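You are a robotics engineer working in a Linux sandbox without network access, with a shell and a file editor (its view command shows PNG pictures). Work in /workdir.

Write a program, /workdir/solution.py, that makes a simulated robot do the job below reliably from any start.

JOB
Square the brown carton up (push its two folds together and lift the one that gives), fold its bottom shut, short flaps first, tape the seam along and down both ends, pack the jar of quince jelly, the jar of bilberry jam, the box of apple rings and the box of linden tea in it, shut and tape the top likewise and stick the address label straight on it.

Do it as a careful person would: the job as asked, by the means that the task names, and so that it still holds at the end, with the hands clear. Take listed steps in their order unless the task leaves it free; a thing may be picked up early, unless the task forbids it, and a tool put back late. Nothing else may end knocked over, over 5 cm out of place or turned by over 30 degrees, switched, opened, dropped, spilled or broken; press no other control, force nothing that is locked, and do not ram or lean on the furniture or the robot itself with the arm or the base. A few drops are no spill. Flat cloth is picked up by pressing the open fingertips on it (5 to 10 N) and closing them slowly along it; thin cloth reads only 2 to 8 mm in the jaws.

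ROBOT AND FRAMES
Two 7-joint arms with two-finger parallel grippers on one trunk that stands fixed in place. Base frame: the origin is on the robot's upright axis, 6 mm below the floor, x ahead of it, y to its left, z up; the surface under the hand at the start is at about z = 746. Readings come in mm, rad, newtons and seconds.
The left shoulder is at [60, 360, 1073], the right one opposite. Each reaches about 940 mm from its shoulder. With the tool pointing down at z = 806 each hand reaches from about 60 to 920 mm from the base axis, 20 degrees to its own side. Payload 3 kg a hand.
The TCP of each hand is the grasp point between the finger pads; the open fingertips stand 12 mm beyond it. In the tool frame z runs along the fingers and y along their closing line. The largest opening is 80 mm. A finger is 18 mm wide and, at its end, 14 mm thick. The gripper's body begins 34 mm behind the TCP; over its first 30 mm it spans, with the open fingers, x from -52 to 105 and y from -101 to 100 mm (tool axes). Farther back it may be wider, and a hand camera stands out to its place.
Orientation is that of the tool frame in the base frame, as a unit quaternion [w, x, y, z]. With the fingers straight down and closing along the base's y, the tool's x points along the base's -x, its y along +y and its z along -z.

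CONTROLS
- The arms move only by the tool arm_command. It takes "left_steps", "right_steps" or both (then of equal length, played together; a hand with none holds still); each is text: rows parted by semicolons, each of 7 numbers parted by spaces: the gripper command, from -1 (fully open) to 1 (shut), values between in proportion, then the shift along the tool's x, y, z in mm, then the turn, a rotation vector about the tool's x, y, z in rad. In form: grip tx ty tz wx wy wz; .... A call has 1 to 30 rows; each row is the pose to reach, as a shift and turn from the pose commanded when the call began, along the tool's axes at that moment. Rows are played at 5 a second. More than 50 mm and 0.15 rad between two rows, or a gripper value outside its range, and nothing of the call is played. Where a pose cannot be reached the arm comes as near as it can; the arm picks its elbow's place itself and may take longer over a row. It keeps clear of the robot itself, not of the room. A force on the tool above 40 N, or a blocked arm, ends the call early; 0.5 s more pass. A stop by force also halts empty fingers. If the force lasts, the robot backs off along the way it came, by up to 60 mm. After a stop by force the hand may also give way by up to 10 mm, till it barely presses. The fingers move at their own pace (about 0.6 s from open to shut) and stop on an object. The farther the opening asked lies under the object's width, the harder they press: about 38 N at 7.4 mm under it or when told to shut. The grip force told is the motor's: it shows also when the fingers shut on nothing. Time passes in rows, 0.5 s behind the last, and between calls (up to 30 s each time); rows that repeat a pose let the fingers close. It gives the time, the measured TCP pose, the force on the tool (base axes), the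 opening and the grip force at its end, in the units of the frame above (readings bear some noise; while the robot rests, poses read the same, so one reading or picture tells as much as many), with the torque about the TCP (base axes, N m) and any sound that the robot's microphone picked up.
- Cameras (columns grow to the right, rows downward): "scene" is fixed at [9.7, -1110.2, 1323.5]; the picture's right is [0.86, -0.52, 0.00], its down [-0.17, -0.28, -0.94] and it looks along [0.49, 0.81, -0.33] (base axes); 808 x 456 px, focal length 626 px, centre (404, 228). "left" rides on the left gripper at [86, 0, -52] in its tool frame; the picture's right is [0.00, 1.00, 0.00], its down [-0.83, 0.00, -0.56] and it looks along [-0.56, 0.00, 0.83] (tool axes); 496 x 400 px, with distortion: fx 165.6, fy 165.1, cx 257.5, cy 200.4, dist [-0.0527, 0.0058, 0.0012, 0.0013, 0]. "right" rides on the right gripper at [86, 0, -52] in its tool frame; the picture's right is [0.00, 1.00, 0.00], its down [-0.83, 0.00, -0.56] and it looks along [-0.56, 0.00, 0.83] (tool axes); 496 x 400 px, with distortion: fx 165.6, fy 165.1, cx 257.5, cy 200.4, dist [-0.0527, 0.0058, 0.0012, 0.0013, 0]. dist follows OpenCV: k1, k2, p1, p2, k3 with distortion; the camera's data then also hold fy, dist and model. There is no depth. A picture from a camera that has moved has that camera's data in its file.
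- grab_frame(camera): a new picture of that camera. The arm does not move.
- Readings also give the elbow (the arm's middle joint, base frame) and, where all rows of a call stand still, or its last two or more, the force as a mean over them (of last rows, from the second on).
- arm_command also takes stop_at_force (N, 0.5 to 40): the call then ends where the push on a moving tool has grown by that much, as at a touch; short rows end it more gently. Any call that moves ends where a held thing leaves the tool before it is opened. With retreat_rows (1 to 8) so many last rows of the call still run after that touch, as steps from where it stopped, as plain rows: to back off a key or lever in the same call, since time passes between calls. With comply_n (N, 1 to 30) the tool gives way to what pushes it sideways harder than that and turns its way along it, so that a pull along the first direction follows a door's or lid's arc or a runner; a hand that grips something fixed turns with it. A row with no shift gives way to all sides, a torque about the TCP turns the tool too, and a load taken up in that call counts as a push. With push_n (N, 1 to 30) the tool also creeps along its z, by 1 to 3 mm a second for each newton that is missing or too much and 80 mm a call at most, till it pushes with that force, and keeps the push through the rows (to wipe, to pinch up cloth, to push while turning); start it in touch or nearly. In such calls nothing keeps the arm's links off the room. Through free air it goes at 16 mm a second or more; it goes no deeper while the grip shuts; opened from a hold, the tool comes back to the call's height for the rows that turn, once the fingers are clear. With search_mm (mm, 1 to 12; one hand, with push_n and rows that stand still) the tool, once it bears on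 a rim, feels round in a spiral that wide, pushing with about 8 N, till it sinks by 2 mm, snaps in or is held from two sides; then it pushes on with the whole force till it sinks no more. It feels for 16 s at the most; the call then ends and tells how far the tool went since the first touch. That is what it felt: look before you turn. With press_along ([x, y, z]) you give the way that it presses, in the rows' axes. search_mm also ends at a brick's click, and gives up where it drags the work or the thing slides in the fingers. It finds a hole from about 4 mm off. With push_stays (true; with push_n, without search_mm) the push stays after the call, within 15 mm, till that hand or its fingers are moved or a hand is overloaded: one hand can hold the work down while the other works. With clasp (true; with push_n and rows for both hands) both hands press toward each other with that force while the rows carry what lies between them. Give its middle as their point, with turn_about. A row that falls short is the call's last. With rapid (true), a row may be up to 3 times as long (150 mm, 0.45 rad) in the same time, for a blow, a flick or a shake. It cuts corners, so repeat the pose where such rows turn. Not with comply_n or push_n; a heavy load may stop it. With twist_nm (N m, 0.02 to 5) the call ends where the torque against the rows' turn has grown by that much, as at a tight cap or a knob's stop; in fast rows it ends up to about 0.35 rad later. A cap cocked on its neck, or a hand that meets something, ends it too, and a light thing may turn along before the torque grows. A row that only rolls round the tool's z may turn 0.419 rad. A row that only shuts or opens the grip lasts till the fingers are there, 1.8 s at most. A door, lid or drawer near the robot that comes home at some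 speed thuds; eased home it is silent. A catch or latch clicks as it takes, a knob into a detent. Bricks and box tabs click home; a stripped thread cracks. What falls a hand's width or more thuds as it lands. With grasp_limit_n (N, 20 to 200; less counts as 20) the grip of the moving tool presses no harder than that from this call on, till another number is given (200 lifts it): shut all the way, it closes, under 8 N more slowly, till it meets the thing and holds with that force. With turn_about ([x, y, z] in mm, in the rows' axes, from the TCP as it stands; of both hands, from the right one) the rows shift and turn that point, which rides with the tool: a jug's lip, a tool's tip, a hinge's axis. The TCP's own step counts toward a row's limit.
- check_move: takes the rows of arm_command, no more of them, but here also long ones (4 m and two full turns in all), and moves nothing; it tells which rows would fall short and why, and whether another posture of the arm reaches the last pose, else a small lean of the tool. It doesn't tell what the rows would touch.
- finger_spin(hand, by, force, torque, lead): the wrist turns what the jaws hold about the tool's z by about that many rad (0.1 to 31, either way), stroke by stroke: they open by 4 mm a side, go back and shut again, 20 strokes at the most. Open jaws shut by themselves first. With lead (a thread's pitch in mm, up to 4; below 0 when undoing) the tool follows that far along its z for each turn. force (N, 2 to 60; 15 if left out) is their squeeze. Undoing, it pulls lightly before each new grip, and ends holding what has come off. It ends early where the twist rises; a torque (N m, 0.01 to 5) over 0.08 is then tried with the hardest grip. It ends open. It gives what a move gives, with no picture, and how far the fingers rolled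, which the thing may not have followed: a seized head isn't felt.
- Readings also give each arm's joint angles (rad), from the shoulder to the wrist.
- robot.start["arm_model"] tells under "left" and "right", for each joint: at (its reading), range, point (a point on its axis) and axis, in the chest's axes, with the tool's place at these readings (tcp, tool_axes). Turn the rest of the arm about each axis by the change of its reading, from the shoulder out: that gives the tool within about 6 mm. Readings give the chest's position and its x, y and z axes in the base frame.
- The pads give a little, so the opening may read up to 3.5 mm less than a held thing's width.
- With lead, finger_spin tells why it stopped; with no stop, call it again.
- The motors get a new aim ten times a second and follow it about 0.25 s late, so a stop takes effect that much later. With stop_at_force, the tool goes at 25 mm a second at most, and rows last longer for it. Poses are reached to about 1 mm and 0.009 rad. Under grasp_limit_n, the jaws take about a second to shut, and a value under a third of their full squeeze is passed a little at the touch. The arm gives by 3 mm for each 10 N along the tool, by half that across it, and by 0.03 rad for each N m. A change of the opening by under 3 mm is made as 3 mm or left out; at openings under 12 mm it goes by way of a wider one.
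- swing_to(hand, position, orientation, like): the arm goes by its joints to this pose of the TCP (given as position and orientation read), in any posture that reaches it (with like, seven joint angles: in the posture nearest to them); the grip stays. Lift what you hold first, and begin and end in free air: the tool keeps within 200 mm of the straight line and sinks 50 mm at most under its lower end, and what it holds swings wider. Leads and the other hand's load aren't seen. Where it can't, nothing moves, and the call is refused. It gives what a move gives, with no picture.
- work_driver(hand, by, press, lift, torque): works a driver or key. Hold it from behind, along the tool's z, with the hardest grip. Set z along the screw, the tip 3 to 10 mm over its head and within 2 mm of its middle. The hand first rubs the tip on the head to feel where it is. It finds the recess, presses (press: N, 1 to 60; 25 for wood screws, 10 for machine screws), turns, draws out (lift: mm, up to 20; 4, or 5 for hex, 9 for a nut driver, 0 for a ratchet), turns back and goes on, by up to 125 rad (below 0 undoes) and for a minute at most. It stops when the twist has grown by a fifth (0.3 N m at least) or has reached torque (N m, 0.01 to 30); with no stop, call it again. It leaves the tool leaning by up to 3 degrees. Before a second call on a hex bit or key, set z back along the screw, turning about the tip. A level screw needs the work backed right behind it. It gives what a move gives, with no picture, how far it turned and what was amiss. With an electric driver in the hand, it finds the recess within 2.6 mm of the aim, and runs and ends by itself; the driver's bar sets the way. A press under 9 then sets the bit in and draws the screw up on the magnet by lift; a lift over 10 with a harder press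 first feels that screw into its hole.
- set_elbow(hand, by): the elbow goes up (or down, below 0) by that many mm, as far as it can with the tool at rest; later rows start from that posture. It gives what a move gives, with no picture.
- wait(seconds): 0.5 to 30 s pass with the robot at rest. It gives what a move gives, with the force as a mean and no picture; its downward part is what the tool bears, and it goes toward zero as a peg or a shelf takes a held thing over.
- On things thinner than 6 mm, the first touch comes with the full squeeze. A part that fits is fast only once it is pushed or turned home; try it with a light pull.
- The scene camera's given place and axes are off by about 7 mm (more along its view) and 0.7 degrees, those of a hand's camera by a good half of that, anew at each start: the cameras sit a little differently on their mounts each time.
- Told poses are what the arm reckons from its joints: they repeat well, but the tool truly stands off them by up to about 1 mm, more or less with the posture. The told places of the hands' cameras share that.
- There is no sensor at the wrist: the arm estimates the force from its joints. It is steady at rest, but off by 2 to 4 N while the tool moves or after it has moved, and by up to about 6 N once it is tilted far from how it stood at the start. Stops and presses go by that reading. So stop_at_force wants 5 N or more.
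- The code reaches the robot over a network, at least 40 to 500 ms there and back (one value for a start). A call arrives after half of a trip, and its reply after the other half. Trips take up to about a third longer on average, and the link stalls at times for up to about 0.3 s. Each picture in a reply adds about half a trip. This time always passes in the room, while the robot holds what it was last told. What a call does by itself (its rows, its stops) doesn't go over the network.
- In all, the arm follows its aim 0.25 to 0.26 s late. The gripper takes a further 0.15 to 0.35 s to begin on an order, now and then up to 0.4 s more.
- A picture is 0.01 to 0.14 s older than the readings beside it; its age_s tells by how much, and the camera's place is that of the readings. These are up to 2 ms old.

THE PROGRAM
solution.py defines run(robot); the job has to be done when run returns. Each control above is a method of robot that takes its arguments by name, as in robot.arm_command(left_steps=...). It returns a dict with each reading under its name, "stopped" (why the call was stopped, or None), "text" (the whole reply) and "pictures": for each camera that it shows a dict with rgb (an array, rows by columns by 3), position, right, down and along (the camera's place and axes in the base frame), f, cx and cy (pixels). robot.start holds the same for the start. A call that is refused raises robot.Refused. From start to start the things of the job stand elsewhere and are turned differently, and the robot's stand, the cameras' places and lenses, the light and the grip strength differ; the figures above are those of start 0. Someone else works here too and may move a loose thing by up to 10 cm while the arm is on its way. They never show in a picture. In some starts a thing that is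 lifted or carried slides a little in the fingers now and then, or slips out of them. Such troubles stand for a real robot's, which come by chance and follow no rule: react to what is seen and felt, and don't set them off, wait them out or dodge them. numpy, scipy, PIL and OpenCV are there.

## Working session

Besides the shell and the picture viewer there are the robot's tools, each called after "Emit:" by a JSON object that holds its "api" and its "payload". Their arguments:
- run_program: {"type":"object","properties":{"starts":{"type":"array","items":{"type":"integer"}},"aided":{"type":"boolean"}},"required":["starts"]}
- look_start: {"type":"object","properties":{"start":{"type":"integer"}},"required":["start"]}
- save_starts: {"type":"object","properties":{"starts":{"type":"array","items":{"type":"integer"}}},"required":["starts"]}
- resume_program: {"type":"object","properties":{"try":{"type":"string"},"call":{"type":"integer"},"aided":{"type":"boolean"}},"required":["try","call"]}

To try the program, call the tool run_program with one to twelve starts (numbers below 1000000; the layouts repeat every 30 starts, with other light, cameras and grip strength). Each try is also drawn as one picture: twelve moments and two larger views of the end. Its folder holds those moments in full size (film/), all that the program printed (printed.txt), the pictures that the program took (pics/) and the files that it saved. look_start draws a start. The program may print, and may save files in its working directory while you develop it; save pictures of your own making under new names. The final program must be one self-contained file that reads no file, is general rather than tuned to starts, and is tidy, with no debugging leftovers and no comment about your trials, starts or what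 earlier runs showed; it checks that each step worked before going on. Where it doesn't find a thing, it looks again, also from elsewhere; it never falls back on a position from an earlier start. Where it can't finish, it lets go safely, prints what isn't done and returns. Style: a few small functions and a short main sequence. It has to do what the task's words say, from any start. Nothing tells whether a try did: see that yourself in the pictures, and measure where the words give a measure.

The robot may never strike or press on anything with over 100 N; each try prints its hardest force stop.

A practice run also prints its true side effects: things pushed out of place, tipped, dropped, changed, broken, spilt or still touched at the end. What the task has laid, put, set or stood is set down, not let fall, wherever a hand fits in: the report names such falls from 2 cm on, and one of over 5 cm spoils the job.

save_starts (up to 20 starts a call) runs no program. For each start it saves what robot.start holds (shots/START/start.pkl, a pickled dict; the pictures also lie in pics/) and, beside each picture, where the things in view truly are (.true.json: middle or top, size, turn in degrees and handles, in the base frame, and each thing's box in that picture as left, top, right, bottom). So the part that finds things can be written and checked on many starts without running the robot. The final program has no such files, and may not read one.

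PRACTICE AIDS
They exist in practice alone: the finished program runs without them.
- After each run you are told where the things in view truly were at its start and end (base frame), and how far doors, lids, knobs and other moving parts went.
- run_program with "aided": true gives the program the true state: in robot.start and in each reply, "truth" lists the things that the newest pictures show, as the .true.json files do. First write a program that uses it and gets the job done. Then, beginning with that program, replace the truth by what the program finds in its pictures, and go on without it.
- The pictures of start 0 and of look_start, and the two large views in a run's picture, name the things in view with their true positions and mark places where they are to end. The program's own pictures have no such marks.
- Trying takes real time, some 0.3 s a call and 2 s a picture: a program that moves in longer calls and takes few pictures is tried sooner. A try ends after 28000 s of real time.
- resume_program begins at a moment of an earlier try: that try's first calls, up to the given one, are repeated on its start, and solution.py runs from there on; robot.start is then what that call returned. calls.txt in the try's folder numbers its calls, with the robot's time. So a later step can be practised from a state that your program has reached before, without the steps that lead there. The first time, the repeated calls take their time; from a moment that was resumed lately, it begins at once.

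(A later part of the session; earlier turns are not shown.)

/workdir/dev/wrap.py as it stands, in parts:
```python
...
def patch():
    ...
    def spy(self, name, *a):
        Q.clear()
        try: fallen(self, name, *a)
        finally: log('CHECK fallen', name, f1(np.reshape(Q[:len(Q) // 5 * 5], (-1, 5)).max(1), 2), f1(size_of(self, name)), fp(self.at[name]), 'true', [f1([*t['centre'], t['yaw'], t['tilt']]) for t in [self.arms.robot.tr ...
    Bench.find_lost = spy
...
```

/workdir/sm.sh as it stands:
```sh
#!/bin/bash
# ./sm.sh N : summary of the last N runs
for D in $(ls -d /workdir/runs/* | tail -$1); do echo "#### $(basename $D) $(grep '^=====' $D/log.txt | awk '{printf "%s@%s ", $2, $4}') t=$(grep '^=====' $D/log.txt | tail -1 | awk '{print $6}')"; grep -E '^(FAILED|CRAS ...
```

Emit:
{"api": "run_program", "payload": {"starts": [114,54,23,26,18,0,28,20], "aided": true}}

```text
start 114: the program ran to its end; ended at 824 s after 528 calls; force stops 0; side effects: parcel bilberry was dropped, not set down; parcel quince was dropped, not set down; jar of quince jelly was let fall 9 cm into its place; jar of bilberry jam was let fall 18 cm into its place; picture: runs/102_start114/film.png
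truly, at the start (base frame, mm): jar of quince jelly middle [380.0, 400.0, 765.0], turned 142.0 degrees; brown carton inside top [373.0, 6.0, 823.0], turned -3.0 degrees; jar of bilberry jam middle [527.0, -188.0, 765.0], turned 90.0 degrees; box of apple rings middle [317.0, -299.0, 754.0], turned -73.0 degrees; box of linden tea middle [306.0, 293.0, 752.0], turned -6.0 degrees; address label middle [499.0, 383.0, 809.0], turned -119.0 degrees; brown carton back bottom flap middle [540.0, -52.0, 746.0], turned to 0.0 degrees (shut 90.0, open 0.0); brown carton right bottom flap middle [575.0, -50.0, 739.0], turned to -0.0 degrees (shut 90.0, open 0.0); label feeder middle [521.0, 370.0, 772.0], turned -119.0 degrees; brown carton back wall middle [545.0, 41.0, 746.0], turned to 178.0 degrees (shut 90.0, open 0.0); brown carton front bottom flap middle [370.0, -43.0, 736.0], turned to 0.0 degrees (shut 90.0, open 0.0); leaflet middle [814.0, -107.0, 867.0], turned -94.0 degrees; brown carton left bottom flap middle [336.0, -38.0, 743.0], turned to 0.0 degrees (shut 90.0, open 0.0); blue tape gun middle [476.0, -439.0, 763.0], turned -8.0 degrees; brown carton left wall middle [340.0, 52.0, 743.0], turned to 2.0 degrees (shut 90.0, open 0.0); brown carton back top flap middle [550.0, 135.0, 746.0], turned to 0.0 degrees (shut 90.0, open 0.0)
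truly, at the end (base frame, mm): jar of quince jelly middle [640.0, 281.0, 765.0], turned 140.0 degrees; brown carton inside top [373.0, 6.0, 823.0], turned -3.0 degrees; jar of bilberry jam middle [654.0, -129.0, 765.0], turned 139.0 degrees; box of apple rings middle [317.0, -299.0, 754.0], turned -73.0 degrees; box of linden tea middle [306.0, 293.0, 752.0], turned -6.0 degrees; address label middle [499.0, 383.0, 809.0], turned -119.0 degrees; label feeder middle [521.0, 370.0, 772.0], turned -119.0 degrees; blue tape gun middle [476.0, -439.0, 763.0], turned -8.0 degrees; brown carton back top flap middle [550.0, 135.0, 746.0], turned to 0.0 degrees (shut 90.0, open 0.0); brown carton front top flap middle [380.0, 144.0, 736.0], turned to 0.0 degrees (shut 90.0, open 0.0); brown carton left top flap middle [345.0, 142.0, 743.0], turned to 0.0 degrees (shut 90.0, open 0.0); brown carton back bottom flap middle [540.0, -52.0, 746.0], turned to 0.0 degrees (shut 90.0, open 0.0); brown carton back wall middle [545.0, 41.0, 746.0], turned to 178.0 degrees (shut 90.0, open 0.0); brown carton right bottom flap middle [575.0, -50.0, 739.0], turned to -0.0 degrees (shut 90.0, open 0.0); brown carton left wall middle [340.0, 52.0, 743.0], turned to 2.0 degrees (shut 90.0, open 0.0); brown carton front bottom flap middle [370.0, -43.0, 736.0], turned to 0.0 degrees (shut 90.0, open 0.0)
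truly, parts that move: brown carton back bottom flap turns from 90 (shut) to 0 (open) degrees: 0 at the start, 0 to 0 on the way, 0 at the end; brown carton right bottom flap turns from 90 (shut) to 0 (open) degrees: -0 at the start, -0 to -0 on the way, -0 at the end; brown carton back wall turns from 90 (shut) to 0 (open) degrees: 178 at the start, 178 to 178 on the way, 178 at the end; brown carton front bottom flap turns from 90 (shut) to 0 (open) degrees: 0 at the start, 0 to 0 on the way, 0 at the end; brown carton left bottom flap turns from 90 (shut) to 0 (open) degrees: 0 at the start, 0 to 0 on the way, 0 at the end; brown carton left wall turns from 90 (shut) to 0 (open) degrees: 2 at the start, 2 to 2 on the way, 2 at the end; brown carton back top flap turns from 90 (shut) to 0 (open) degrees: 0 at the start, 0 to 0 on the way, 0 at the end; brown carton front top flap turns from 90 (shut) to 0 (open) degrees: 0 at the start, 0 to 0 on the way, 0 at the end
FAILED drop_goods

start 54: the program ran to its end; ended at 167 s after 89 calls; force stops 2, the hardest at 47 N; side effects: parcel quince was dropped, not set down; jar of quince jelly was let fall 18 cm into its place; picture: runs/102_start54/film.png
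truly, at the start (base frame, mm): brown carton middle [375.0, 50.0, 737.0], turned -3.0 degrees; jar of quince jelly middle [380.0, 400.0, 766.0], turned 142.0 degrees; brown carton inside top [373.0, 6.0, 824.0], turned -3.0 degrees; jar of bilberry jam middle [527.0, -188.0, 766.0], turned 90.0 degrees; box of apple rings middle [317.0, -299.0, 755.0], turned -73.0 degrees; box of linden tea middle [306.0, 293.0, 753.0], turned -6.0 degrees; address label middle [499.0, 383.0, 811.0], turned -119.0 degrees; label feeder middle [521.0, 370.0, 773.0], turned -119.0 degrees; leaflet middle [814.0, -107.0, 868.0], turned -94.0 degrees; brown carton back top flap middle [550.0, 135.0, 747.0], turned to 0.0 degrees (shut 90.0, open 0.0); brown carton front top flap middle [380.0, 144.0, 737.0], turned to 0.0 degrees (shut 90.0, open 0.0); brown carton left top flap middle [345.0, 142.0, 744.0], turned to 0.0 degrees (shut 90.0, open 0.0); brown carton right bottom flap middle [575.0, -50.0, 740.0], turned to -0.0 degrees (shut 90.0, open 0.0); brown carton back bottom flap middle [540.0, -52.0, 747.0], turned to 0.0 degrees (shut 90.0, open 0.0); brown carton back wall middle [545.0, 41.0, 747.0], turned to 178.0 degrees (shut 90.0, open 0.0); brown carton left wall middle [340.0, 52.0, 744.0], turned to 2.0 degrees (shut 90.0, open 0.0)
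truly, at the end (base frame, mm): brown carton middle [375.0, 50.0, 737.0], turned -3.0 degrees; jar of quince jelly middle [458.0, 363.0, 842.0], turned 143.0 degrees; brown carton inside top [373.0, 6.0, 824.0], turned -3.0 degrees; jar of bilberry jam middle [527.0, -188.0, 766.0], turned 90.0 degrees; box of apple rings middle [317.0, -299.0, 755.0], turned -73.0 degrees; box of linden tea middle [306.0, 293.0, 753.0], turned -6.0 degrees; address label middle [499.0, 383.0, 811.0], turned -119.0 degrees; label feeder middle [521.0, 370.0, 773.0], turned -119.0 degrees; blue tape gun middle [476.0, -439.0, 764.0], turned -8.0 degrees; brown carton back top flap middle [550.0, 135.0, 747.0], turned to 0.0 degrees (shut 90.0, open 0.0); brown carton front top flap middle [380.0, 144.0, 737.0], turned to 0.0 degrees (shut 90.0, open 0.0); brown carton left top flap middle [345.0, 142.0, 744.0], turned to 0.0 degrees (shut 90.0, open 0.0); brown carton back bottom flap middle [540.0, -52.0, 747.0], turned to 0.0 degrees (shut 90.0, open 0.0); brown carton back wall middle [545.0, 41.0, 747.0], turned to 178.0 degrees (shut 90.0, open 0.0); brown carton right bottom flap middle [575.0, -50.0, 740.0], turned to -0.0 degrees (shut 90.0, open 0.0); brown carton left wall middle [340.0, 52.0, 744.0], turned to 2.0 degrees (shut 90.0, open 0.0)
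truly, parts that move: brown carton back top flap turns from 90 (shut) to 0 (open) degrees: 0 at the start, 0 to 0 on the way, 0 at the end; brown carton front top flap turns from 90 (shut) to 0 (open) degrees: 0 at the start, 0 to 0 on the way, 0 at the end; brown carton left top flap turns from 90 (shut) to 0 (open) degrees: 0 at the start, 0 to 0 on the way, 0 at the end; brown carton right bottom flap turns from 90 (shut) to 0 (open) degrees: -0 at the start, -0 to -0 on the way, -0 at the end; brown carton back bottom flap turns from 90 (shut) to 0 (open) degrees: 0 at the start, 0 to 0 on the way, 0 at the end; brown carton back wall turns from 90 (shut) to 0 (open) degrees: 178 at the start, 178 to 178 on the way, 178 at the end; brown carton left wall turns from 90 (shut) to 0 (open) degrees: 2 at the start, 2 to 2 on the way, 2 at the end; brown carton right top flap turns from 90 (shut) to 0 (open) degrees: -0 at the start, -0 to -0 on the way, -0 at the end
FAILED drop_goods

start 23: the program ran to its end; ended at 1661 s after 827 calls; force stops 0; side effects: none; picture: runs/102_start23/film.png
truly, at the start (base frame, mm): brown carton middle [456.0, 71.0, 739.0], turned -94.0 degrees; jar of quince jelly middle [319.0, 396.0, 768.0], turned -107.0 degrees; brown carton inside top [411.0, 74.0, 826.0], turned -94.0 degrees; jar of bilberry jam middle [553.0, -253.0, 768.0], turned -117.0 degrees; box of apple rings middle [335.0, -294.0, 757.0], turned -106.0 degrees; box of linden tea middle [699.0, 109.0, 755.0], turned -63.0 degrees; address label middle [517.0, 383.0, 812.0], turned -105.0 degrees; label feeder middle [542.0, 376.0, 775.0], turned -105.0 degrees; brown carton back top flap middle [538.0, -104.0, 749.0], turned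 to 0.0 degrees (shut 90.0, open 0.0); brown carton right top flap middle [532.0, -139.0, 742.0], turned to -0.0 degrees (shut 90.0, open 0.0); brown carton back wall middle [445.0, -98.0, 749.0], turned to 178.0 degrees (shut 90.0, open 0.0); brown carton right wall middle [443.0, -133.0, 742.0], turned to 2.0 degrees (shut 90.0, open 0.0); leaflet middle [763.0, -163.0, 870.0], turned -92.0 degrees; brown carton left top flap middle [548.0, 101.0, 746.0], turned to 0.0 degrees (shut 90.0, open 0.0); brown carton left wall middle [458.0, 106.0, 746.0], turned to 2.0 degrees (shut 90.0, open 0.0); brown carton back bottom flap middle [351.0, -92.0, 749.0], turned to 0.0 degrees (shut 90.0, open 0.0)
truly, at the end (base frame, mm): brown carton middle [441.0, 29.0, 790.0], turned 0.0 degrees; address label middle [446.0, -14.0, 842.0], turned -90.0 degrees; brown carton back top flap middle [448.0, -101.0, 840.0], turned to 89.9 degrees (shut 90.0, open 0.0); label feeder middle [542.0, 376.0, 775.0], turned -105.0 degrees; brown carton back wall middle [448.0, -144.0, 790.0], turned to 92.3 degrees (shut 90.0, open 0.0); blue tape gun middle [487.0, -414.0, 766.0], turned -2.0 degrees; brown carton right top flap middle [523.0, -58.0, 837.0], turned to 89.7 degrees (shut 90.0, open 0.0); brown carton left top flap middle [366.0, -56.0, 837.0], turned to 89.7 degrees (shut 90.0, open 0.0); brown carton front top flap middle [441.0, -14.0, 840.0], turned to 90.0 degrees (shut 90.0, open 0.0); brown carton right wall middle [566.0, -57.0, 790.0], turned to 87.7 degrees (shut 90.0, open 0.0); brown carton back bottom flap middle [448.0, -101.0, 739.0], turned to 90.0 degrees (shut 90.0, open 0.0); brown carton left wall middle [323.0, -58.0, 790.0], turned to 87.7 degrees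 (shut 90.0, open 0.0); leaflet middle [766.0, -163.0, 870.0], turned -91.0 degrees
truly, parts that move: brown carton back top flap turns from 90 (shut) to 0 (open) degrees: 0 at the start, -2.1 to 90.3 on the way, 89.9 at the end; brown carton right top flap turns from 90 (shut) to 0 (open) degrees: -0 at the start, -0 to 93.7 on the way, 89.7 at the end; brown carton back wall turns from 90 (shut) to 0 (open) degrees: 178 at the start, 86.5 to 178 on the way, 92.3 at the end; brown carton right wall turns from 90 (shut) to 0 (open) degrees: 2 at the start, 2 to 93.5 on the way, 87.7 at the end; brown carton left top flap turns from 90 (shut) to 0 (open) degrees: 0 at the start, 0 to 91.6 on the way, 89.7 at the end; brown carton left wall turns from 90 (shut) to 0 (open) degrees: 2 at the start, 2 to 93.5 on the way, 87.7 at the end; brown carton back bottom flap turns from 90 (shut) to 0 (open) degrees: 0 at the start, -1.5 to 90.3 on the way, 90 at the end; brown carton front top flap turns from 90 (shut) to 0 (open) degrees: 0 at the start, -0.5 to 90.3 on the way, 90 at the end

start 26: the program ran to its end; ended at 1734 s after 805 calls; force stops 0; side effects: none; picture: runs/102_start26/film.png
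truly, at the start (base frame, mm): brown carton middle [434.0, 13.0, 745.0], turned -88.0 degrees; jar of quince jelly middle [273.0, 203.0, 775.0], turned -103.0 degrees; brown carton inside top [390.0, 11.0, 832.0], turned -88.0 degrees; jar of bilberry jam middle [502.0, -353.0, 775.0], turned -4.0 degrees; box of apple rings middle [337.0, -351.0, 764.0], turned -92.0 degrees; box of linden tea middle [331.0, 304.0, 762.0], turned 148.0 degrees; address label middle [561.0, 247.0, 819.0], turned -88.0 degrees; brown carton back top flap middle [534.0, -154.0, 755.0], turned to 0.0 degrees (shut 90.0, open 0.0); brown carton right top flap middle [531.0, -189.0, 748.0], turned to -0.0 degrees (shut 90.0, open 0.0); label feeder middle [587.0, 248.0, 781.0], turned -88.0 degrees; brown carton back wall middle [440.0, -157.0, 755.0], turned to 178.0 degrees (shut 90.0, open 0.0); brown carton right wall middle [441.0, -192.0, 748.0], turned to 2.0 degrees (shut 90.0, open 0.0); leaflet middle [828.0, -109.0, 876.0], turned -88.0 degrees; brown carton back bottom flap middle [346.0, -160.0, 755.0], turned to 0.0 degrees (shut 90.0, open 0.0); blue tape gun middle [485.0, -484.0, 773.0], turned 7.0 degrees; brown carton front top flap middle [528.0, 16.0, 745.0], turned to 0.0 degrees (shut 90.0, open 0.0)
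truly, at the end (base frame, mm): brown carton middle [439.0, -2.0, 796.0], turned 0.0 degrees; address label middle [446.0, -46.0, 849.0], turned -90.0 degrees; brown carton back top flap middle [447.0, -132.0, 848.0], turned to 88.8 degrees (shut 90.0, open 0.0); brown carton back wall middle [447.0, -176.0, 796.0], turned to 92.3 degrees (shut 90.0, open 0.0); brown carton right top flap middle [522.0, -90.0, 843.0], turned to 89.7 degrees (shut 90.0, open 0.0); label feeder middle [587.0, 248.0, 781.0], turned -88.0 degrees; brown carton left top flap middle [364.0, -88.0, 843.0], turned to 89.7 degrees (shut 90.0, open 0.0); brown carton front top flap middle [440.0, -45.0, 847.0], turned to 89.0 degrees (shut 90.0, open 0.0); brown carton right wall middle [565.0, -88.0, 796.0], turned to 87.7 degrees (shut 90.0, open 0.0); blue tape gun middle [492.0, -482.0, 773.0], turned 7.0 degrees; brown carton back bottom flap middle [447.0, -132.0, 745.0], turned to 90.0 degrees (shut 90.0, open 0.0); brown carton left wall middle [321.0, -90.0, 796.0], turned to 87.7 degrees (shut 90.0, open 0.0)
truly, parts that move: brown carton back top flap turns from 90 (shut) to 0 (open) degrees: 0 at the start, -0.6 to 90.3 on the way, 88.8 at the end; brown carton right top flap turns from 90 (shut) to 0 (open) degrees: -0 at the start, -0.1 to 93.4 on the way, 89.7 at the end; brown carton back wall turns from 90 (shut) to 0 (open) degrees: 178 at the start, 85.3 to 178 on the way, 92.3 at the end; brown carton right wall turns from 90 (shut) to 0 (open) degrees: 2 at the start, 2 to 94.7 on the way, 87.7 at the end; brown carton back bottom flap turns from 90 (shut) to 0 (open) degrees: 0 at the start, -1.5 to 90.3 on the way, 90 at the end; brown carton front top flap turns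 from 90 (shut) to 0 (open) degrees: 0 at the start, -0.8 to 90.3 on the way, 89 at the end; brown carton left top flap turns from 90 (shut) to 0 (open) degrees: 0 at the start, 0 to 92.6 on the way, 89.7 at the end; brown carton left wall turns from 90 (shut) to 0 (open) degrees: 2 at the start, 2 to 94.7 on the way, 87.7 at the end

start 18: the program ran to its end; ended at 1552 s after 1113 calls; force stops 0; side effects: parcel bilberry was dropped, not set down; parcel quince was dropped, not set down; jar of quince jelly was let fall 27 cm into its place; jar of bilberry jam was let fall 22 cm into its place; picture: runs/102_start18/film.png
truly, at the start (base frame, mm): brown carton middle [476.0, 29.0, 747.0], turned -85.0 degrees; jar of quince jelly middle [398.0, 298.0, 776.0], turned 101.0 degrees; brown carton inside top [431.0, 25.0, 834.0], turned -85.0 degrees; jar of bilberry jam middle [459.0, -304.0, 776.0], turned 0.0 degrees; box of apple rings middle [367.0, -352.0, 765.0], turned 75.0 degrees; box of linden tea middle [487.0, 275.0, 763.0], turned 41.0 degrees; address label middle [591.0, 269.0, 820.0], turned -85.0 degrees; label feeder middle [617.0, 271.0, 783.0], turned -85.0 degrees; brown carton left wall middle [473.0, 64.0, 754.0], turned to 2.0 degrees (shut 90.0, open 0.0); brown carton left top flap middle [563.0, 71.0, 754.0], turned to 0.0 degrees (shut 90.0, open 0.0); brown carton right top flap middle [583.0, -168.0, 750.0], turned to -0.0 degrees (shut 90.0, open 0.0); brown carton back top flap middle [583.0, -133.0, 757.0], turned to 0.0 degrees (shut 90.0, open 0.0); brown carton left bottom flap middle [383.0, 56.0, 754.0], turned to 0.0 degrees (shut 90.0, open 0.0); brown carton front top flap middle [569.0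, 36.0, 747.0], turned to 0.0 degrees (shut 90.0, open 0.0); brown carton right wall middle [493.0, -176.0, 750.0], turned to 2.0 degrees (shut 90.0, open 0.0); brown carton back wall middle [490.0, -141.0, 757.0], turned to 178.0 degrees (shut 90.0, open 0.0)
truly, at the end (base frame, mm): brown carton middle [475.0, 29.0, 747.0], turned -85.0 degrees; jar of quince jelly middle [520.0, 420.0, 776.0], turned 132.0 degrees; brown carton inside top [431.0, 25.0, 834.0], turned -85.0 degrees; jar of bilberry jam middle [518.0, -302.0, 771.0], turned 113.0 degrees; box of apple rings middle [367.0, -352.0, 765.0], turned 75.0 degrees; box of linden tea middle [487.0, 275.0, 763.0], turned 41.0 degrees; address label middle [591.0, 269.0, 820.0], turned -85.0 degrees; label feeder middle [617.0, 271.0, 783.0], turned -85.0 degrees; brown carton right wall middle [494.0, -175.0, 750.0], turned to 2.0 degrees (shut 90.0, open 0.0); brown carton right bottom flap middle [404.0, -183.0, 750.0], turned to 0.0 degrees (shut 90.0, open 0.0); brown carton back wall middle [490.0, -140.0, 757.0], turned to 178.0 degrees (shut 90.0, open 0.0); brown carton back bottom flap middle [397.0, -149.0, 757.0], turned to 0.0 degrees (shut 90.0, open 0.0); blue tape gun middle [551.0, -465.0, 774.0], turned 10.0 degrees; brown carton right top flap middle [583.0, -167.0, 750.0], turned to -0.0 degrees (shut 90.0, open 0.0); brown carton back top flap middle [584.0, -132.0, 757.0], turned to 0.0 degrees (shut 90.0, open 0.0); brown carton left wall middle [472.0, 64.0, 754.0], turned to 2.0 degrees (shut 90.0, open 0.0)
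truly, parts that move: brown carton left wall turns from 90 (shut) to 0 (open) degrees: 2 at the start, 2 to 2 on the way, 2 at the end; brown carton left top flap turns from 90 (shut) to 0 (open) degrees: 0 at the start, 0 to 0 on the way, 0 at the end; brown carton right top flap turns from 90 (shut) to 0 (open) degrees: -0 at the start, -0 to -0 on the way, -0 at the end; brown carton back top flap turns from 90 (shut) to 0 (open) degrees: 0 at the start, 0 to 0 on the way, 0 at the end; brown carton left bottom flap turns from 90 (shut) to 0 (open) degrees: 0 at the start, 0 to 0 on the way, 0 at the end; brown carton front top flap turns from 90 (shut) to 0 (open) degrees: 0 at the start, 0 to 0 on the way, -0 at the end; brown carton right wall turns from 90 (shut) to 0 (open) degrees: 2 at the start, 2 to 2 on the way, 2 at the end; brown carton back wall turns from 90 (shut) to 0 (open) degrees: 178 at the start, 178 to 178 on the way, 178 at the end
FAILED drop_goods

start 0: the program ran to its end; ended at 1503 s after 748 calls; force stops 0; side effects: none; picture: runs/102_start0/film.png
truly, at the start (base frame, mm): jar of quince jelly middle [469.0, 329.0, 777.0], turned -66.0 degrees; brown carton inside top [677.0, 18.0, 834.0], turned -94.0 degrees; jar of bilberry jam middle [697.0, -301.0, 777.0], turned 77.0 degrees; box of apple rings middle [486.0, -173.0, 766.0], turned 155.0 degrees; box of linden tea middle [460.0, -49.0, 764.0], turned 3.0 degrees; address label middle [699.0, 223.0, 821.0], turned -88.0 degrees; label feeder middle [725.0, 223.0, 783.0], turned -88.0 degrees; brown carton back bottom flap middle [617.0, -149.0, 757.0], turned to 0.0 degrees (shut 90.0, open 0.0); brown carton right bottom flap middle [619.0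, -184.0, 751.0], turned to -0.0 degrees (shut 90.0, open 0.0); brown carton back wall middle [711.0, -155.0, 757.0], turned to 178.0 degrees (shut 90.0, open 0.0); brown carton left bottom flap middle [634.0, 56.0, 755.0], turned to 0.0 degrees (shut 90.0, open 0.0); brown carton back top flap middle [804.0, -161.0, 757.0], turned to 0.0 degrees (shut 90.0, open 0.0); brown carton right top flap middle [798.0, -196.0, 751.0], turned to -0.0 degrees (shut 90.0, open 0.0); brown carton front bottom flap middle [628.0, 21.0, 748.0], turned to 0.0 degrees (shut 90.0, open 0.0); brown carton left wall middle [724.0, 50.0, 755.0], turned to 2.0 degrees (shut 90.0, open 0.0); leaflet middle [953.0, -236.0, 879.0], turned -93.0 degrees
truly, at the end (base frame, mm): brown carton middle [540.0, -2.0, 798.0], turned 0.0 degrees; address label middle [539.0, -46.0, 851.0], turned -91.0 degrees; brown carton back top flap middle [546.0, -132.0, 849.0], turned to 89.9 degrees (shut 90.0, open 0.0); brown carton left top flap middle [464.0, -87.0, 845.0], turned to 89.7 degrees (shut 90.0, open 0.0); brown carton back wall middle [545.0, -176.0, 798.0], turned to 92.3 degrees (shut 90.0, open 0.0); brown carton front top flap middle [539.0, -45.0, 849.0], turned to 90.0 degrees (shut 90.0, open 0.0); brown carton left wall middle [421.0, -89.0, 798.0], turned to 87.7 degrees (shut 90.0, open 0.0); label feeder middle [725.0, 223.0, 783.0], turned -88.0 degrees; blue tape gun middle [676.0, -513.0, 775.0], turned 15.0 degrees
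truly, parts that move: brown carton back bottom flap turns from 90 (shut) to 0 (open) degrees: 0 at the start, -1.5 to 90.2 on the way, 90 at the end; brown carton right bottom flap turns from 90 (shut) to 0 (open) degrees: -0 at the start, -0.3 to 92.1 on the way, 89.7 at the end; brown carton back wall turns from 90 (shut) to 0 (open) degrees: 178 at the start, 85.6 to 178 on the way, 92.3 at the end; brown carton left bottom flap turns from 90 (shut) to 0 (open) degrees: 0 at the start, 0 to 90 on the way, 89.7 at the end; brown carton back top flap turns from 90 (shut) to 0 (open) degrees: 0 at the start, -0.9 to 90.3 on the way, 89.9 at the end; brown carton right top flap turns from 90 (shut) to 0 (open) degrees: -0 at the start, -0 to 93.7 on the way, 89.7 at the end; brown carton front bottom flap turns from 90 (shut) to 0 (open) degrees: 0 at the start, -2.5 to 90.2 on the way, 90 at the end; brown carton left wall turns from 90 (shut) to 0 (open) degrees: 2 at the start, 2 to 94.4 on the way, 87.7 at the end

start 28: the program ran to its end; ended at 269 s after 143 calls; force stops 0; side effects: parcel quince on the floor; parcel quince was dropped, not set down; picture: runs/102_start28/film.png
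truly, at the start (base frame, mm): jar of quince jelly middle [324.0, 390.0, 777.0], turned -41.0 degrees; brown carton inside top [481.0, 112.0, 835.0], turned -120.0 degrees; jar of bilberry jam middle [474.0, -291.0, 777.0], turned -93.0 degrees; box of apple rings middle [351.0, -273.0, 766.0], turned -68.0 degrees; box of linden tea middle [340.0, 213.0, 764.0], turned -103.0 degrees; address label middle [580.0, 324.0, 821.0], turned -101.0 degrees; label feeder middle [605.0, 319.0, 784.0], turned -101.0 degrees; brown carton left bottom flap middle [460.0, 165.0, 755.0], turned to 0.0 degrees (shut 90.0, open 0.0); brown carton front bottom flap middle [439.0, 137.0, 748.0], turned to 0.0 degrees (shut 90.0, open 0.0); brown carton left wall middle [538.0, 120.0, 755.0], turned to 2.0 degrees (shut 90.0, open 0.0); brown carton back top flap middle [515.0, -104.0, 758.0], turned to 0.0 degrees (shut 90.0, open 0.0); leaflet middle [785.0, -63.0, 879.0], turned -105.0 degrees; brown carton back wall middle [434.0, -57.0, 758.0], turned to 178.0 degrees (shut 90.0, open 0.0); brown carton left top flap middle [615.0, 74.0, 755.0], turned to 0.0 degrees (shut 90.0, open 0.0); brown carton front top flap middle [601.0, 42.0, 748.0], turned to 0.0 degrees (shut 90.0, open 0.0); brown carton back bottom flap middle [353.0, -9.0, 758.0], turned to 0.0 degrees (shut 90.0, open 0.0)
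truly, at the end (base frame, mm): brown carton inside top [481.0, 112.0, 835.0], turned -120.0 degrees; jar of bilberry jam middle [474.0, -291.0, 777.0], turned -93.0 degrees; box of apple rings middle [351.0, -273.0, 766.0], turned -68.0 degrees; box of linden tea middle [340.0, 213.0, 764.0], turned -103.0 degrees; address label middle [580.0, 324.0, 821.0], turned -101.0 degrees; label feeder middle [605.0, 319.0, 784.0], turned -101.0 degrees; brown carton left bottom flap middle [460.0, 165.0, 755.0], turned to 0.0 degrees (shut 90.0, open 0.0); blue tape gun middle [481.0, -461.0, 775.0], turned -23.0 degrees; brown carton front bottom flap middle [439.0, 137.0, 748.0], turned to 0.0 degrees (shut 90.0, open 0.0); brown carton left wall middle [538.0, 120.0, 755.0], turned to 2.0 degrees (shut 90.0, open 0.0); brown carton back top flap middle [515.0, -104.0, 758.0], turned to 0.0 degrees (shut 90.0, open 0.0); brown carton right wall middle [416.0, -87.0, 751.0], turned to 2.0 degrees (shut 90.0, open 0.0); brown carton back wall middle [434.0, -57.0, 758.0], turned to 178.0 degrees (shut 90.0, open 0.0); brown carton left top flap middle [615.0, 74.0, 755.0], turned to 0.0 degrees (shut 90.0, open 0.0); brown carton right bottom flap middle [338.0, -42.0, 751.0], turned to -0.0 degrees (shut 90.0, open 0.0); brown carton front top flap middle [601.0, 42.0, 748.0], turned to 0.0 degrees (shut 90.0, open 0.0)
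truly, parts that move: brown carton left bottom flap turns from 90 (shut) to 0 (open) degrees: 0 at the start, 0 to 0 on the way, 0 at the end; brown carton front bottom flap turns from 90 (shut) to 0 (open) degrees: 0 at the start, 0 to 0 on the way, 0 at the end; brown carton left wall turns from 90 (shut) to 0 (open) degrees: 2 at the start, 2 to 2 on the way, 2 at the end; brown carton back top flap turns from 90 (shut) to 0 (open) degrees: 0 at the start, 0 to 0 on the way, 0 at the end; brown carton back wall turns from 90 (shut) to 0 (open) degrees: 178 at the start, 178 to 178 on the way, 178 at the end; brown carton left top flap turns from 90 (shut) to 0 (open) degrees: 0 at the start, 0 to 0 on the way, 0 at the end; brown carton front top flap turns from 90 (shut) to 0 (open) degrees: 0 at the start, 0 to 0 on the way, 0 at the end; brown carton back bottom flap turns from 90 (shut) to 0 (open) degrees: 0 at the start, 0 to 0 on the way, 0 at the end
FAILED drop_goods

start 20: the program ran to its end; ended at 1029 s after 554 calls; force stops 0; side effects: none; picture: runs/102_start20/film.png
truly, at the start (base frame, mm): brown carton middle [485.0, 90.0, 732.0], turned -89.0 degrees; jar of quince jelly middle [476.0, 443.0, 761.0], turned -51.0 degrees; brown carton inside top [441.0, 89.0, 819.0], turned -89.0 degrees; jar of bilberry jam middle [548.0, -238.0, 761.0], turned 100.0 degrees; box of apple rings middle [337.0, -258.0, 750.0], turned 111.0 degrees; box of linden tea middle [480.0, 304.0, 748.0], turned 47.0 degrees; address label middle [623.0, 318.0, 805.0], turned -82.0 degrees; brown carton back bottom flap middle [394.0, -82.0, 742.0], turned to 0.0 degrees (shut 90.0, open 0.0); brown carton back wall middle [488.0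, -80.0, 742.0], turned to 178.0 degrees (shut 90.0, open 0.0); label feeder middle [648.0, 321.0, 768.0], turned -82.0 degrees; brown carton front bottom flap middle [391.0, 88.0, 732.0], turned to 0.0 degrees (shut 90.0, open 0.0); brown carton left bottom flap middle [395.0, 123.0, 739.0], turned to 0.0 degrees (shut 90.0, open 0.0); brown carton back top flap middle [582.0, -79.0, 742.0], turned to 0.0 degrees (shut 90.0, open 0.0); brown carton left wall middle [485.0, 125.0, 739.0], turned to 2.0 degrees (shut 90.0, open 0.0); brown carton front top flap middle [579.0, 91.0, 732.0], turned to 0.0 degrees (shut 90.0, open 0.0); brown carton left top flap middle [575.0, 126.0, 739.0], turned to 0.0 degrees (shut 90.0, open 0.0)
truly, at the end (base frame, mm): brown carton middle [484.0, 38.0, 867.0], turned 14.0 degrees; jar of quince jelly middle [538.0, 462.0, 761.0], turned -109.0 degrees; brown carton inside top [463.0, 122.0, 911.0], turned 14.0 degrees; jar of bilberry jam middle [720.0, -280.0, 761.0], turned 130.0 degrees; box of apple rings middle [758.0, -501.0, 750.0], turned 115.0 degrees; box of linden tea middle [680.0, 481.0, 748.0], turned 19.0 degrees; address label middle [623.0, 318.0, 805.0], turned -82.0 degrees; brown carton back bottom flap middle [458.0, 166.0, 917.0], turned to 90.3 degrees (shut 90.0, open 0.0); brown carton back wall middle [448.0, 208.0, 867.0], turned to 92.3 degrees (shut 90.0, open 0.0); brown carton right bottom flap middle [542.0, 144.0, 914.0], turned to 90.0 degrees (shut 90.0, open 0.0); brown carton left bottom flap middle [390.0, 102.0, 914.0], turned to 90.0 degrees (shut 90.0, open 0.0); brown carton front bottom flap middle [474.0, 80.0, 917.0], turned to 90.2 degrees (shut 90.0, open 0.0); brown carton left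 wall middle [348.0, 93.0, 867.0], turned to 87.7 degrees (shut 90.0, open 0.0); brown carton back top flap middle [448.0, 207.0, 773.0], turned to 1.0 degrees (shut 90.0, open 0.0); label feeder middle [648.0, 321.0, 768.0], turned -82.0 degrees; blue tape gun middle [591.0, -397.0, 759.0], turned 18.0 degrees
truly, parts that move: brown carton back bottom flap turns from 90 (shut) to 0 (open) degrees: 0 at the start, -1.5 to 90.3 on the way, 90.3 at the end; brown carton back wall turns from 90 (shut) to 0 (open) degrees: 178 at the start, 88.2 to 178 on the way, 92.3 at the end; brown carton front bottom flap turns from 90 (shut) to 0 (open) degrees: 0 at the start, -2.3 to 90.3 on the way, 90.2 at the end; brown carton left bottom flap turns from 90 (shut) to 0 (open) degrees: 0 at the start, 0 to 90 on the way, 90 at the end; brown carton back top flap turns from 90 (shut) to 0 (open) degrees: 0 at the start, -0.1 to 1.2 on the way, 1 at the end; brown carton left wall turns from 90 (shut) to 0 (open) degrees: 2 at the start, 2 to 91.8 on the way, 87.7 at the end; brown carton front top flap turns from 90 (shut) to 0 (open) degrees: 0 at the start, 0 to 1.9 on the way, 1.1 at the end; brown carton left top flap turns from 90 (shut) to 0 (open) degrees: 0 at the start, 0 to 0 on the way, -0 at the end
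FAILED tape_bottom
```

```bash
cd /workdir; T=60 W=150 ./sm.sh 8 | grep -vE "CHECK (end|drop)|feel:[0-9]+ .*changed by as much" | sed -E 's/CHECK fallen //; s/0\.([0-9][0-9])/.\1/g; s/survey@0 drop_goods@20//'
```

```text
#### 102_start0  square_up@228 stand_up@266 fold_bottom@284 tape_bottom@323 turn_over@401 pack@440 fold_top@535 tape_top@587 stick_label@661 press_label@719 end@745  t=1501.9
quince jelly (.76,.19,.57) (52,52,62) (583.2,382.6,-175.0) true ['(583,383,777,-66,0)']
bilberry jam (.81,.38,.67) (52,52,62) (764.1,-381.1,-172.9) true ['(766,-381,777,77,0)']
apple rings (.98,.92,.65,.40) (85,52,40) (484.1,-172.6,64.9) true ['(484,-173,766,155,0)']
linden tea (.70,.76,.43,.39) (75,48,36) (461.4,-50.3,94.6) true ['(461,-50,764,5,0)']
CHECK label .73 (-2.0,1.1,-1.1) true ['(-1.0)', 0]
CHECK label .74 (-3.0,2.8,0.5) true ['(-1.0)', 0]
#### 102_start114   t=21.6
quince jelly (.80,.37,.55) (52,52,62) (379.1,400.2,-165.8) true ['(379,400,765,141,0)']
bilberry jam (.36,.39,.54) (52,52,62) (704.7,-201.7,-168.7) true ['(654,-129,765,139,180)']
 [110] in_place bilberry jam False (.31,.38) (704.7,-201.7,-168.7) true (654,-129,765,139,180)
bilberry jam (.38,.38,.52) (52,52,62) (704.2,-202.3,-166.3) true ['(654,-129,765,139,180)']
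 [138] in_place bilberry jam False (.31,.35) (704.2,-202.3,-166.3) true (654,-129,765,139,180)
bilberry jam (.37,.38,.53) (52,52,62) (704.4,-202.2,-168.9) true ['(654,-129,765,139,180)']
 [166] in_place bilberry jam False (.33,.36) (704.4,-202.2,-168.9) true (654,-129,765,139,180)
bilberry jam (.38,.37,.50) (52,52,62) (704.6,-202.4,-168.8) true ['(654,-129,765,139,180)']
RETRY drop_goods: the bilberry jam is not where it seems to be
quince jelly (.85,.26,.52) (52,52,62) (638.6,280.1,-169.4) true ['(639,280,765,141,0)']
 [255] in_place bilberry jam False (.31,.39) (704.6,-202.4,-168.8) true (654,-129,765,139,180)
bilberry jam (.36,.38,.49) (52,52,62) (703.7,-202.1,-169.4) true ['(654,-129,765,139,180)']
 [283] in_place bilberry jam False (.33,.35) (703.7,-202.1,-169.4) true (654,-129,765,139,180)
bilberry jam (.38,.37,.52) (52,52,62) (704.6,-202.1,-168.6) true ['(654,-129,765,139,180)']
 [311] in_place bilberry jam False (.33,.36) (704.6,-202.1,-168.6) true (654,-129,765,139,180)
bilberry jam (.37,.38,.56) (52,52,62) (703.6,-202.3,-167.8) true ['(654,-129,765,139,180)']
RETRY drop_goods: the bilberry jam is not where it seems to be
 [351] in_place quince jelly False (.00,.80) (640.2,280.6,-175.6) true (574,252,765,140,0)
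 [357] in_place quince jelly False (.00,.86) (640.2,280.6,-175.6) true (574,252,765,140,0)
quince jelly (.90,.23,.61) (52,52,62) (573.5,252.0,-168.1) true ['(574,252,765,140,0)']
quince jelly (.88,.26,.58) (52,52,62) (575.8,252.4,-167.6) true ['(576,252,765,140,0)']
 [436] in_place bilberry jam False (.33,.38) (703.6,-202.3,-167.8) true (654,-129,765,139,180)
bilberry jam (.35,.38,.50) (52,52,62) (704.0,-202.2,-167.0) true ['(654,-129,765,139,180)']
 [464] in_place bilberry jam False (.31,.38) (704.0,-202.2,-167.0) true (654,-129,765,139,180)
bilberry jam (.36,.38,.48) (52,52,62) (704.2,-202.1,-168.5) true ['(654,-129,765,139,180)']
 [492] in_place bilberry jam False (.31,.36) (704.2,-202.1,-168.5) true (654,-129,765,139,180)
bilberry jam (.35,.39,.51) (52,52,62) (704.1,-201.9,-168.3) true ['(654,-129,765,139,180)']
RETRY drop_goods: the bilberry jam is not where it seems to be
FAILED drop_goods gave up
#### 102_start18   t=17.4
 [285] in_place bilberry jam False (.33,.50) (772.1,-179.9,-172.3) true (518,-302,771,113,90)
 [293] in_place bilberry jam False (.33,.39) (763.0,-189.6,-168.9) true (518,-302,771,113,90)
bilberry jam (.42,.48,.33) (52,52,62) (770.9,-183.4,-171.0) true ['(518,-302,771,113,90)']
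 [321] in_place bilberry jam False (.28,.29) (770.9,-183.4,-171.0) true (518,-302,771,113,90)
bilberry jam (.39,.50,.38) (52,52,62) (771.7,-182.7,-171.5) true ['(518,-302,771,113,90)']
 [361] in_place bilberry jam False (.31,.30) (764.3,-189.3,-170.1) true (518,-302,771,113,90)
bilberry jam (.43,.49,.34) (52,52,62) (770.5,-183.5,-171.2) true ['(518,-302,771,113,90)']
 [391] in_place bilberry jam False (.33,.50) (771.4,-179.8,-171.6) true (518,-302,771,113,90)
RETRY drop_goods: the bilberry jam could not be gripped
quince jelly (.14,.62,.42) (62,52,52) (440.6,442.6,166.7) true ['(440,442,771,75,90)']
 [461] in_place bilberry jam False (.34,.35) (763.1,-189.8,-168.7) true (518,-302,771,113,90)
bilberry jam (.39,.53,.39) (62,52,52) (518.0,-300.6,22.3) true ['(518,-302,771,113,90)']
 [489] in_place bilberry jam False (.39,.54) (518.0,-300.6,22.3) true (518,-302,771,113,90)
bilberry jam (.40,.51,.32) (52,52,62) (771.3,-183.8,-173.3) true ['(518,-302,771,113,90)']
 [519] in_place bilberry jam False (.31,.39) (771.7,-183.9,-166.4) true (518,-302,771,113,90)
 [527] in_place bilberry jam False (.38,.26) (764.0,-189.3,-165.3) true (518,-302,771,113,90)
bilberry jam (.43,.48,.31) (52,52,62) (771.8,-183.1,-172.4) true ['(518,-302,771,113,90)']
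 [557] in_place bilberry jam False (.31,.39) (771.9,-183.9,-166.9) true (518,-302,771,113,90)
 [565] in_place bilberry jam False (.34,.34) (764.3,-188.8,-166.0) true (518,-302,771,113,90)
bilberry jam (.41,.49,.30) (52,52,62) (770.5,-183.8,-171.2) true ['(518,-302,771,113,90)']
 [605] in_place bilberry jam False (.36,.35) (764.3,-188.3,-169.3) true (518,-302,771,113,90)
bilberry jam (.41,.53,.33) (52,52,62) (771.2,-182.9,-172.7) true ['(518,-302,771,113,90)']
 [635] in_place bilberry jam False (.26,.25) (771.6,-183.9,-173.1) true (518,-302,771,113,90)
 [643] in_place bilberry jam False (.35,.34) (764.3,-188.5,-171.4) true (518,-302,771,113,90)
bilberry jam (.43,.52,.33) (52,52,62) (770.8,-182.5,-172.7) true ['(518,-302,771,113,90)']
 [671] in_place bilberry jam False (.31,.35) (770.8,-182.5,-172.7) true (518,-302,771,113,90)
bilberry jam (.41,.49,.40) (52,52,62) (771.3,-183.1,-170.6) true ['(518,-302,771,113,90)']
 [701] in_place bilberry jam False (.30,.45) (774.1,-179.6,-171.3) true (518,-302,771,113,90)
 [709] in_place bilberry jam False (.33,.35) (764.0,-189.5,-169.1) true (518,-302,771,113,90)
bilberry jam (.40,.52,.31) (52,52,62) (771.3,-183.6,-171.3) true ['(518,-302,771,113,90)']
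 [739] in_place bilberry jam False (.28,.25) (771.3,-179.6,-173.0) true (518,-302,771,113,90)
RETRY drop_goods: the bilberry jam could not be gripped
 [759] in_place quince jelly False (.00,.84) (459.3,441.4,-159.1) true (411,400,776,132,0)
 [765] in_place quince jelly False (.00,1.00) (459.3,441.4,-159.1) true (411,400,776,132,0)
quince jelly (.82,.34,.57) (52,52,62) (410.5,400.7,-165.8) true ['(411,400,776,132,0)']
quince jelly (.75,.28,.43) (52,52,62) (471.1,412.7,-170.4) true ['(471,412,776,132,0)']
 [845] in_place bilberry jam False (.33,.38) (763.2,-190.1,-170.9) true (518,-302,771,113,90)
bilberry jam (.44,.50,.34) (52,52,62) (772.1,-183.1,-172.5) true ['(518,-302,771,113,90)']
 [873] in_place bilberry jam False (.30,.31) (772.1,-183.1,-172.5) true (518,-302,771,113,90)
bilberry jam (.41,.50,.29) (52,52,62) (771.4,-182.5,-172.7) true ['(518,-302,771,113,90)']
 [903] in_place bilberry jam False (.31,.41) (772.1,-184.1,-169.9) true (518,-302,771,113,90)
 [911] in_place bilberry jam False (.31,.33) (765.3,-188.4,-169.6) true (518,-302,771,113,90)
bilberry jam (.42,.50,.32) (52,52,62) (771.8,-183.6,-170.4) true ['(518,-302,771,113,90)']
 [941] in_place bilberry jam False (.31,.40) (772.4,-179.8,-174.5) true (518,-302,771,113,90)
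 [949] in_place bilberry jam False (.35,.34) (764.2,-189.0,-172.0) true (518,-302,771,113,90)
bilberry jam (.43,.49,.33) (52,52,62) (770.1,-183.7,-170.1) true ['(518,-302,771,113,90)']
 [979] in_place bilberry jam False (.30,.50) (772.3,-179.6,-172.7) true (518,-302,771,113,90)
 [987] in_place bilberry jam False (.33,.35) (764.4,-188.5,-170.0) true (518,-302,771,113,90)
bilberry jam (.42,.52,.31) (52,52,62) (770.5,-184.0,-171.5) true ['(518,-302,771,113,90)']
 [1027] in_place bilberry jam False (.34,.35) (764.6,-189.1,-175.3) true (518,-302,771,113,90)
bilberry jam (.43,.50,.31) (52,52,62) (770.8,-183.6,-171.0) true ['(518,-302,771,113,90)']
 [1057] in_place bilberry jam False (.29,.26) (771.2,-179.6,-172.2) true (518,-302,771,113,90)
 [1065] in_place bilberry jam False (.31,.38) (763.8,-188.1,-169.4) true (518,-302,771,113,90)
bilberry jam (.42,.49,.33) (52,52,62) (770.9,-183.4,-171.2) true ['(518,-302,771,113,90)']
RETRY drop_goods: the bilberry jam could not be gripped
FAILED drop_goods gave up
#### 102_start20  square_up@235 stand_up@275 fold_bottom@293 tape_bottom@331  t=563.0
quince jelly (.19,.68,.18) (62,52,52) (547.5,468.9,17.9) true ['(548,468,756,-72,98)']
bilberry jam (.98,.28,.62) (52,52,62) (550.0,-237.6,-173.4) true ['(549,-238,761,100,0)']
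apple rings (.92,.73,.59,.48) (85,52,40) (345.5,-260.8,24.7) true ['(344,-261,750,115,0)']
linden tea (.85,.87,.58,.36) (75,48,36) (467.6,316.9,-39.9) true ['(467,317,748,50,0)']
CHECK tape 1.0 1.0 .15
RETRY tape_bottom: the tape does not cover the seam and both ends
CHECK tape 1.0 1.0 0.0
RETRY tape_bottom: the tape does not cover the seam and both ends
CHECK tape 1.0 1.0 .05
RETRY tape_bottom: the tape does not cover the seam and both ends
FAILED tape_bottom gave up
#### 102_start23  square_up@300 stand_up@339 fold_bottom@357 tape_bottom@395 turn_over@472 pack@511 fold_top@607 tape_top@661 stick_label@738 press_label@797 end@824  t=1660.2
quince jelly (.24,.25,.83) (52,52,62) (457.2,293.3,-139.7) true ['(459,294,768,27,180)']
 [71] in_place quince jelly False (.46,.50) (700.0,280.0,67.2) true (694,266,763,-167,98)
quince jelly (.24,.61,.51) (62,52,52) (694.3,264.8,69.6) true ['(694,266,763,-167,98)']
bilberry jam (.24,.58,.24) (62,52,52) (519.4,-307.7,-116.8) true ['(521,-308,763,-23,90)']
apple rings (.28,.49,.83,.45) (85,40,52) (615.5,-300.2,49.0) true ['(617,-300,763,-48,90)']
linden tea (.75,.65,.53,.43) (75,48,36) (672.2,212.5,23.0) true ['(674,214,755,-67,0)']
CHECK label .73 (-3.3,1.5,-1.9) true ['(0.0)', 0]
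CHECK label .71 (8.1,2.3,-1.8) true ['(0.0)', 0]
#### 102_start26  square_up@279 stand_up@317 fold_bottom@335 tape_bottom@374 turn_over@449 pack@489 fold_top@584 tape_top@638 stick_label@716 press_label@776 end@802  t=1731.9
quince jelly (.20,.66,.50) (62,52,52) (370.5,179.8,-27.9) true ['(370,181,769,81,98)']
bilberry jam (.37,.60,.31) (62,52,52) (487.4,-340.8,114.6) true ['(485,-340,769,-146,98)']
 [146] in_place apple rings False (.00,.90) (339.0,-350.3,-2.1) true (357,-438,764,-4,0)
 [152] in_place apple rings False (.00,.96) (339.0,-350.3,-2.1) true (357,-438,764,-4,0)
apple rings (.95,.80,.59,.37) (85,52,40) (358.0,-437.4,-4.4) true ['(357,-438,764,-94,0)']
apple rings (.93,.73,.63,.39) (85,52,40) (366.3,-435.3,-4.7) true ['(366,-436,764,-95,0)']
linden tea (.80,.76,.68,.45) (75,48,36) (403.3,398.7,37.0) true ['(404,400,762,127,0)']
CHECK label .75 (3.7,0.4,-0.9) true ['(0.0)', 1]
CHECK label .74 (-2.7,0.7,-0.8) true ['(0.0)', 1]
#### 102_start28   t=25.4
 [57] in_place quince jelly False (.00,.19) (324.0,391.6,-162.4) true None
quince jelly (.18) (52,52,62) (324.0,391.6,-162.4) true ['(-247,609,32,-129,90)']
RETRY drop_goods: the quince jelly is not to be seen
 [69] in_place quince jelly False (.00,.26) (324.0,391.6,-162.4) true None
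 [95] in_place quince jelly False (.00,.21) (324.0,391.6,-162.4) true None
quince jelly (.19) (52,52,62) (324.0,391.6,-162.4) true ['(-247,609,32,-129,90)']
RETRY drop_goods: the quince jelly is not to be seen
 [107] in_place quince jelly False (.00,.26) (324.0,391.6,-162.4) true None
 [133] in_place quince jelly False (.00,.19) (324.0,391.6,-162.4) true None
quince jelly (.19) (52,52,62) (324.0,391.6,-162.4) true ['(-247,609,32,-129,90)']
RETRY drop_goods: the quince jelly is not to be seen
FAILED drop_goods gave up
#### 102_start54   t=20.1
 [57] in_place quince jelly False (.00,.23) (510.5,339.6,-175.4) true None
quince jelly (.22) (52,52,62) (510.5,339.6,-175.4) true ['(458,363,842,143,1)']
RETRY drop_goods: the quince jelly is not to be seen
[68] travel:1024 L(510,339,887) e(0,0,0) F(-2,3,2) g80 ## stopped in row 19 (left hand): the force on the tool passed its limit at 47 N (the readings 
RETRY drop_goods: stopped in row 19 (left hand): the force on the tool passed its limit at 47 N (the readings are from after the stop); the commanded 
[79] travel:1024 L(510,339,888) e(0,0,0) F(-1,2,0) g80 ## stopped in row 19 (left hand): the force on the tool passed its limit at 40 N (the readings 
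RETRY drop_goods: stopped in row 19 (left hand): the force on the tool passed its limit at 40 N (the readings are from after the stop); the commanded 
FAILED drop_goods gave up
```

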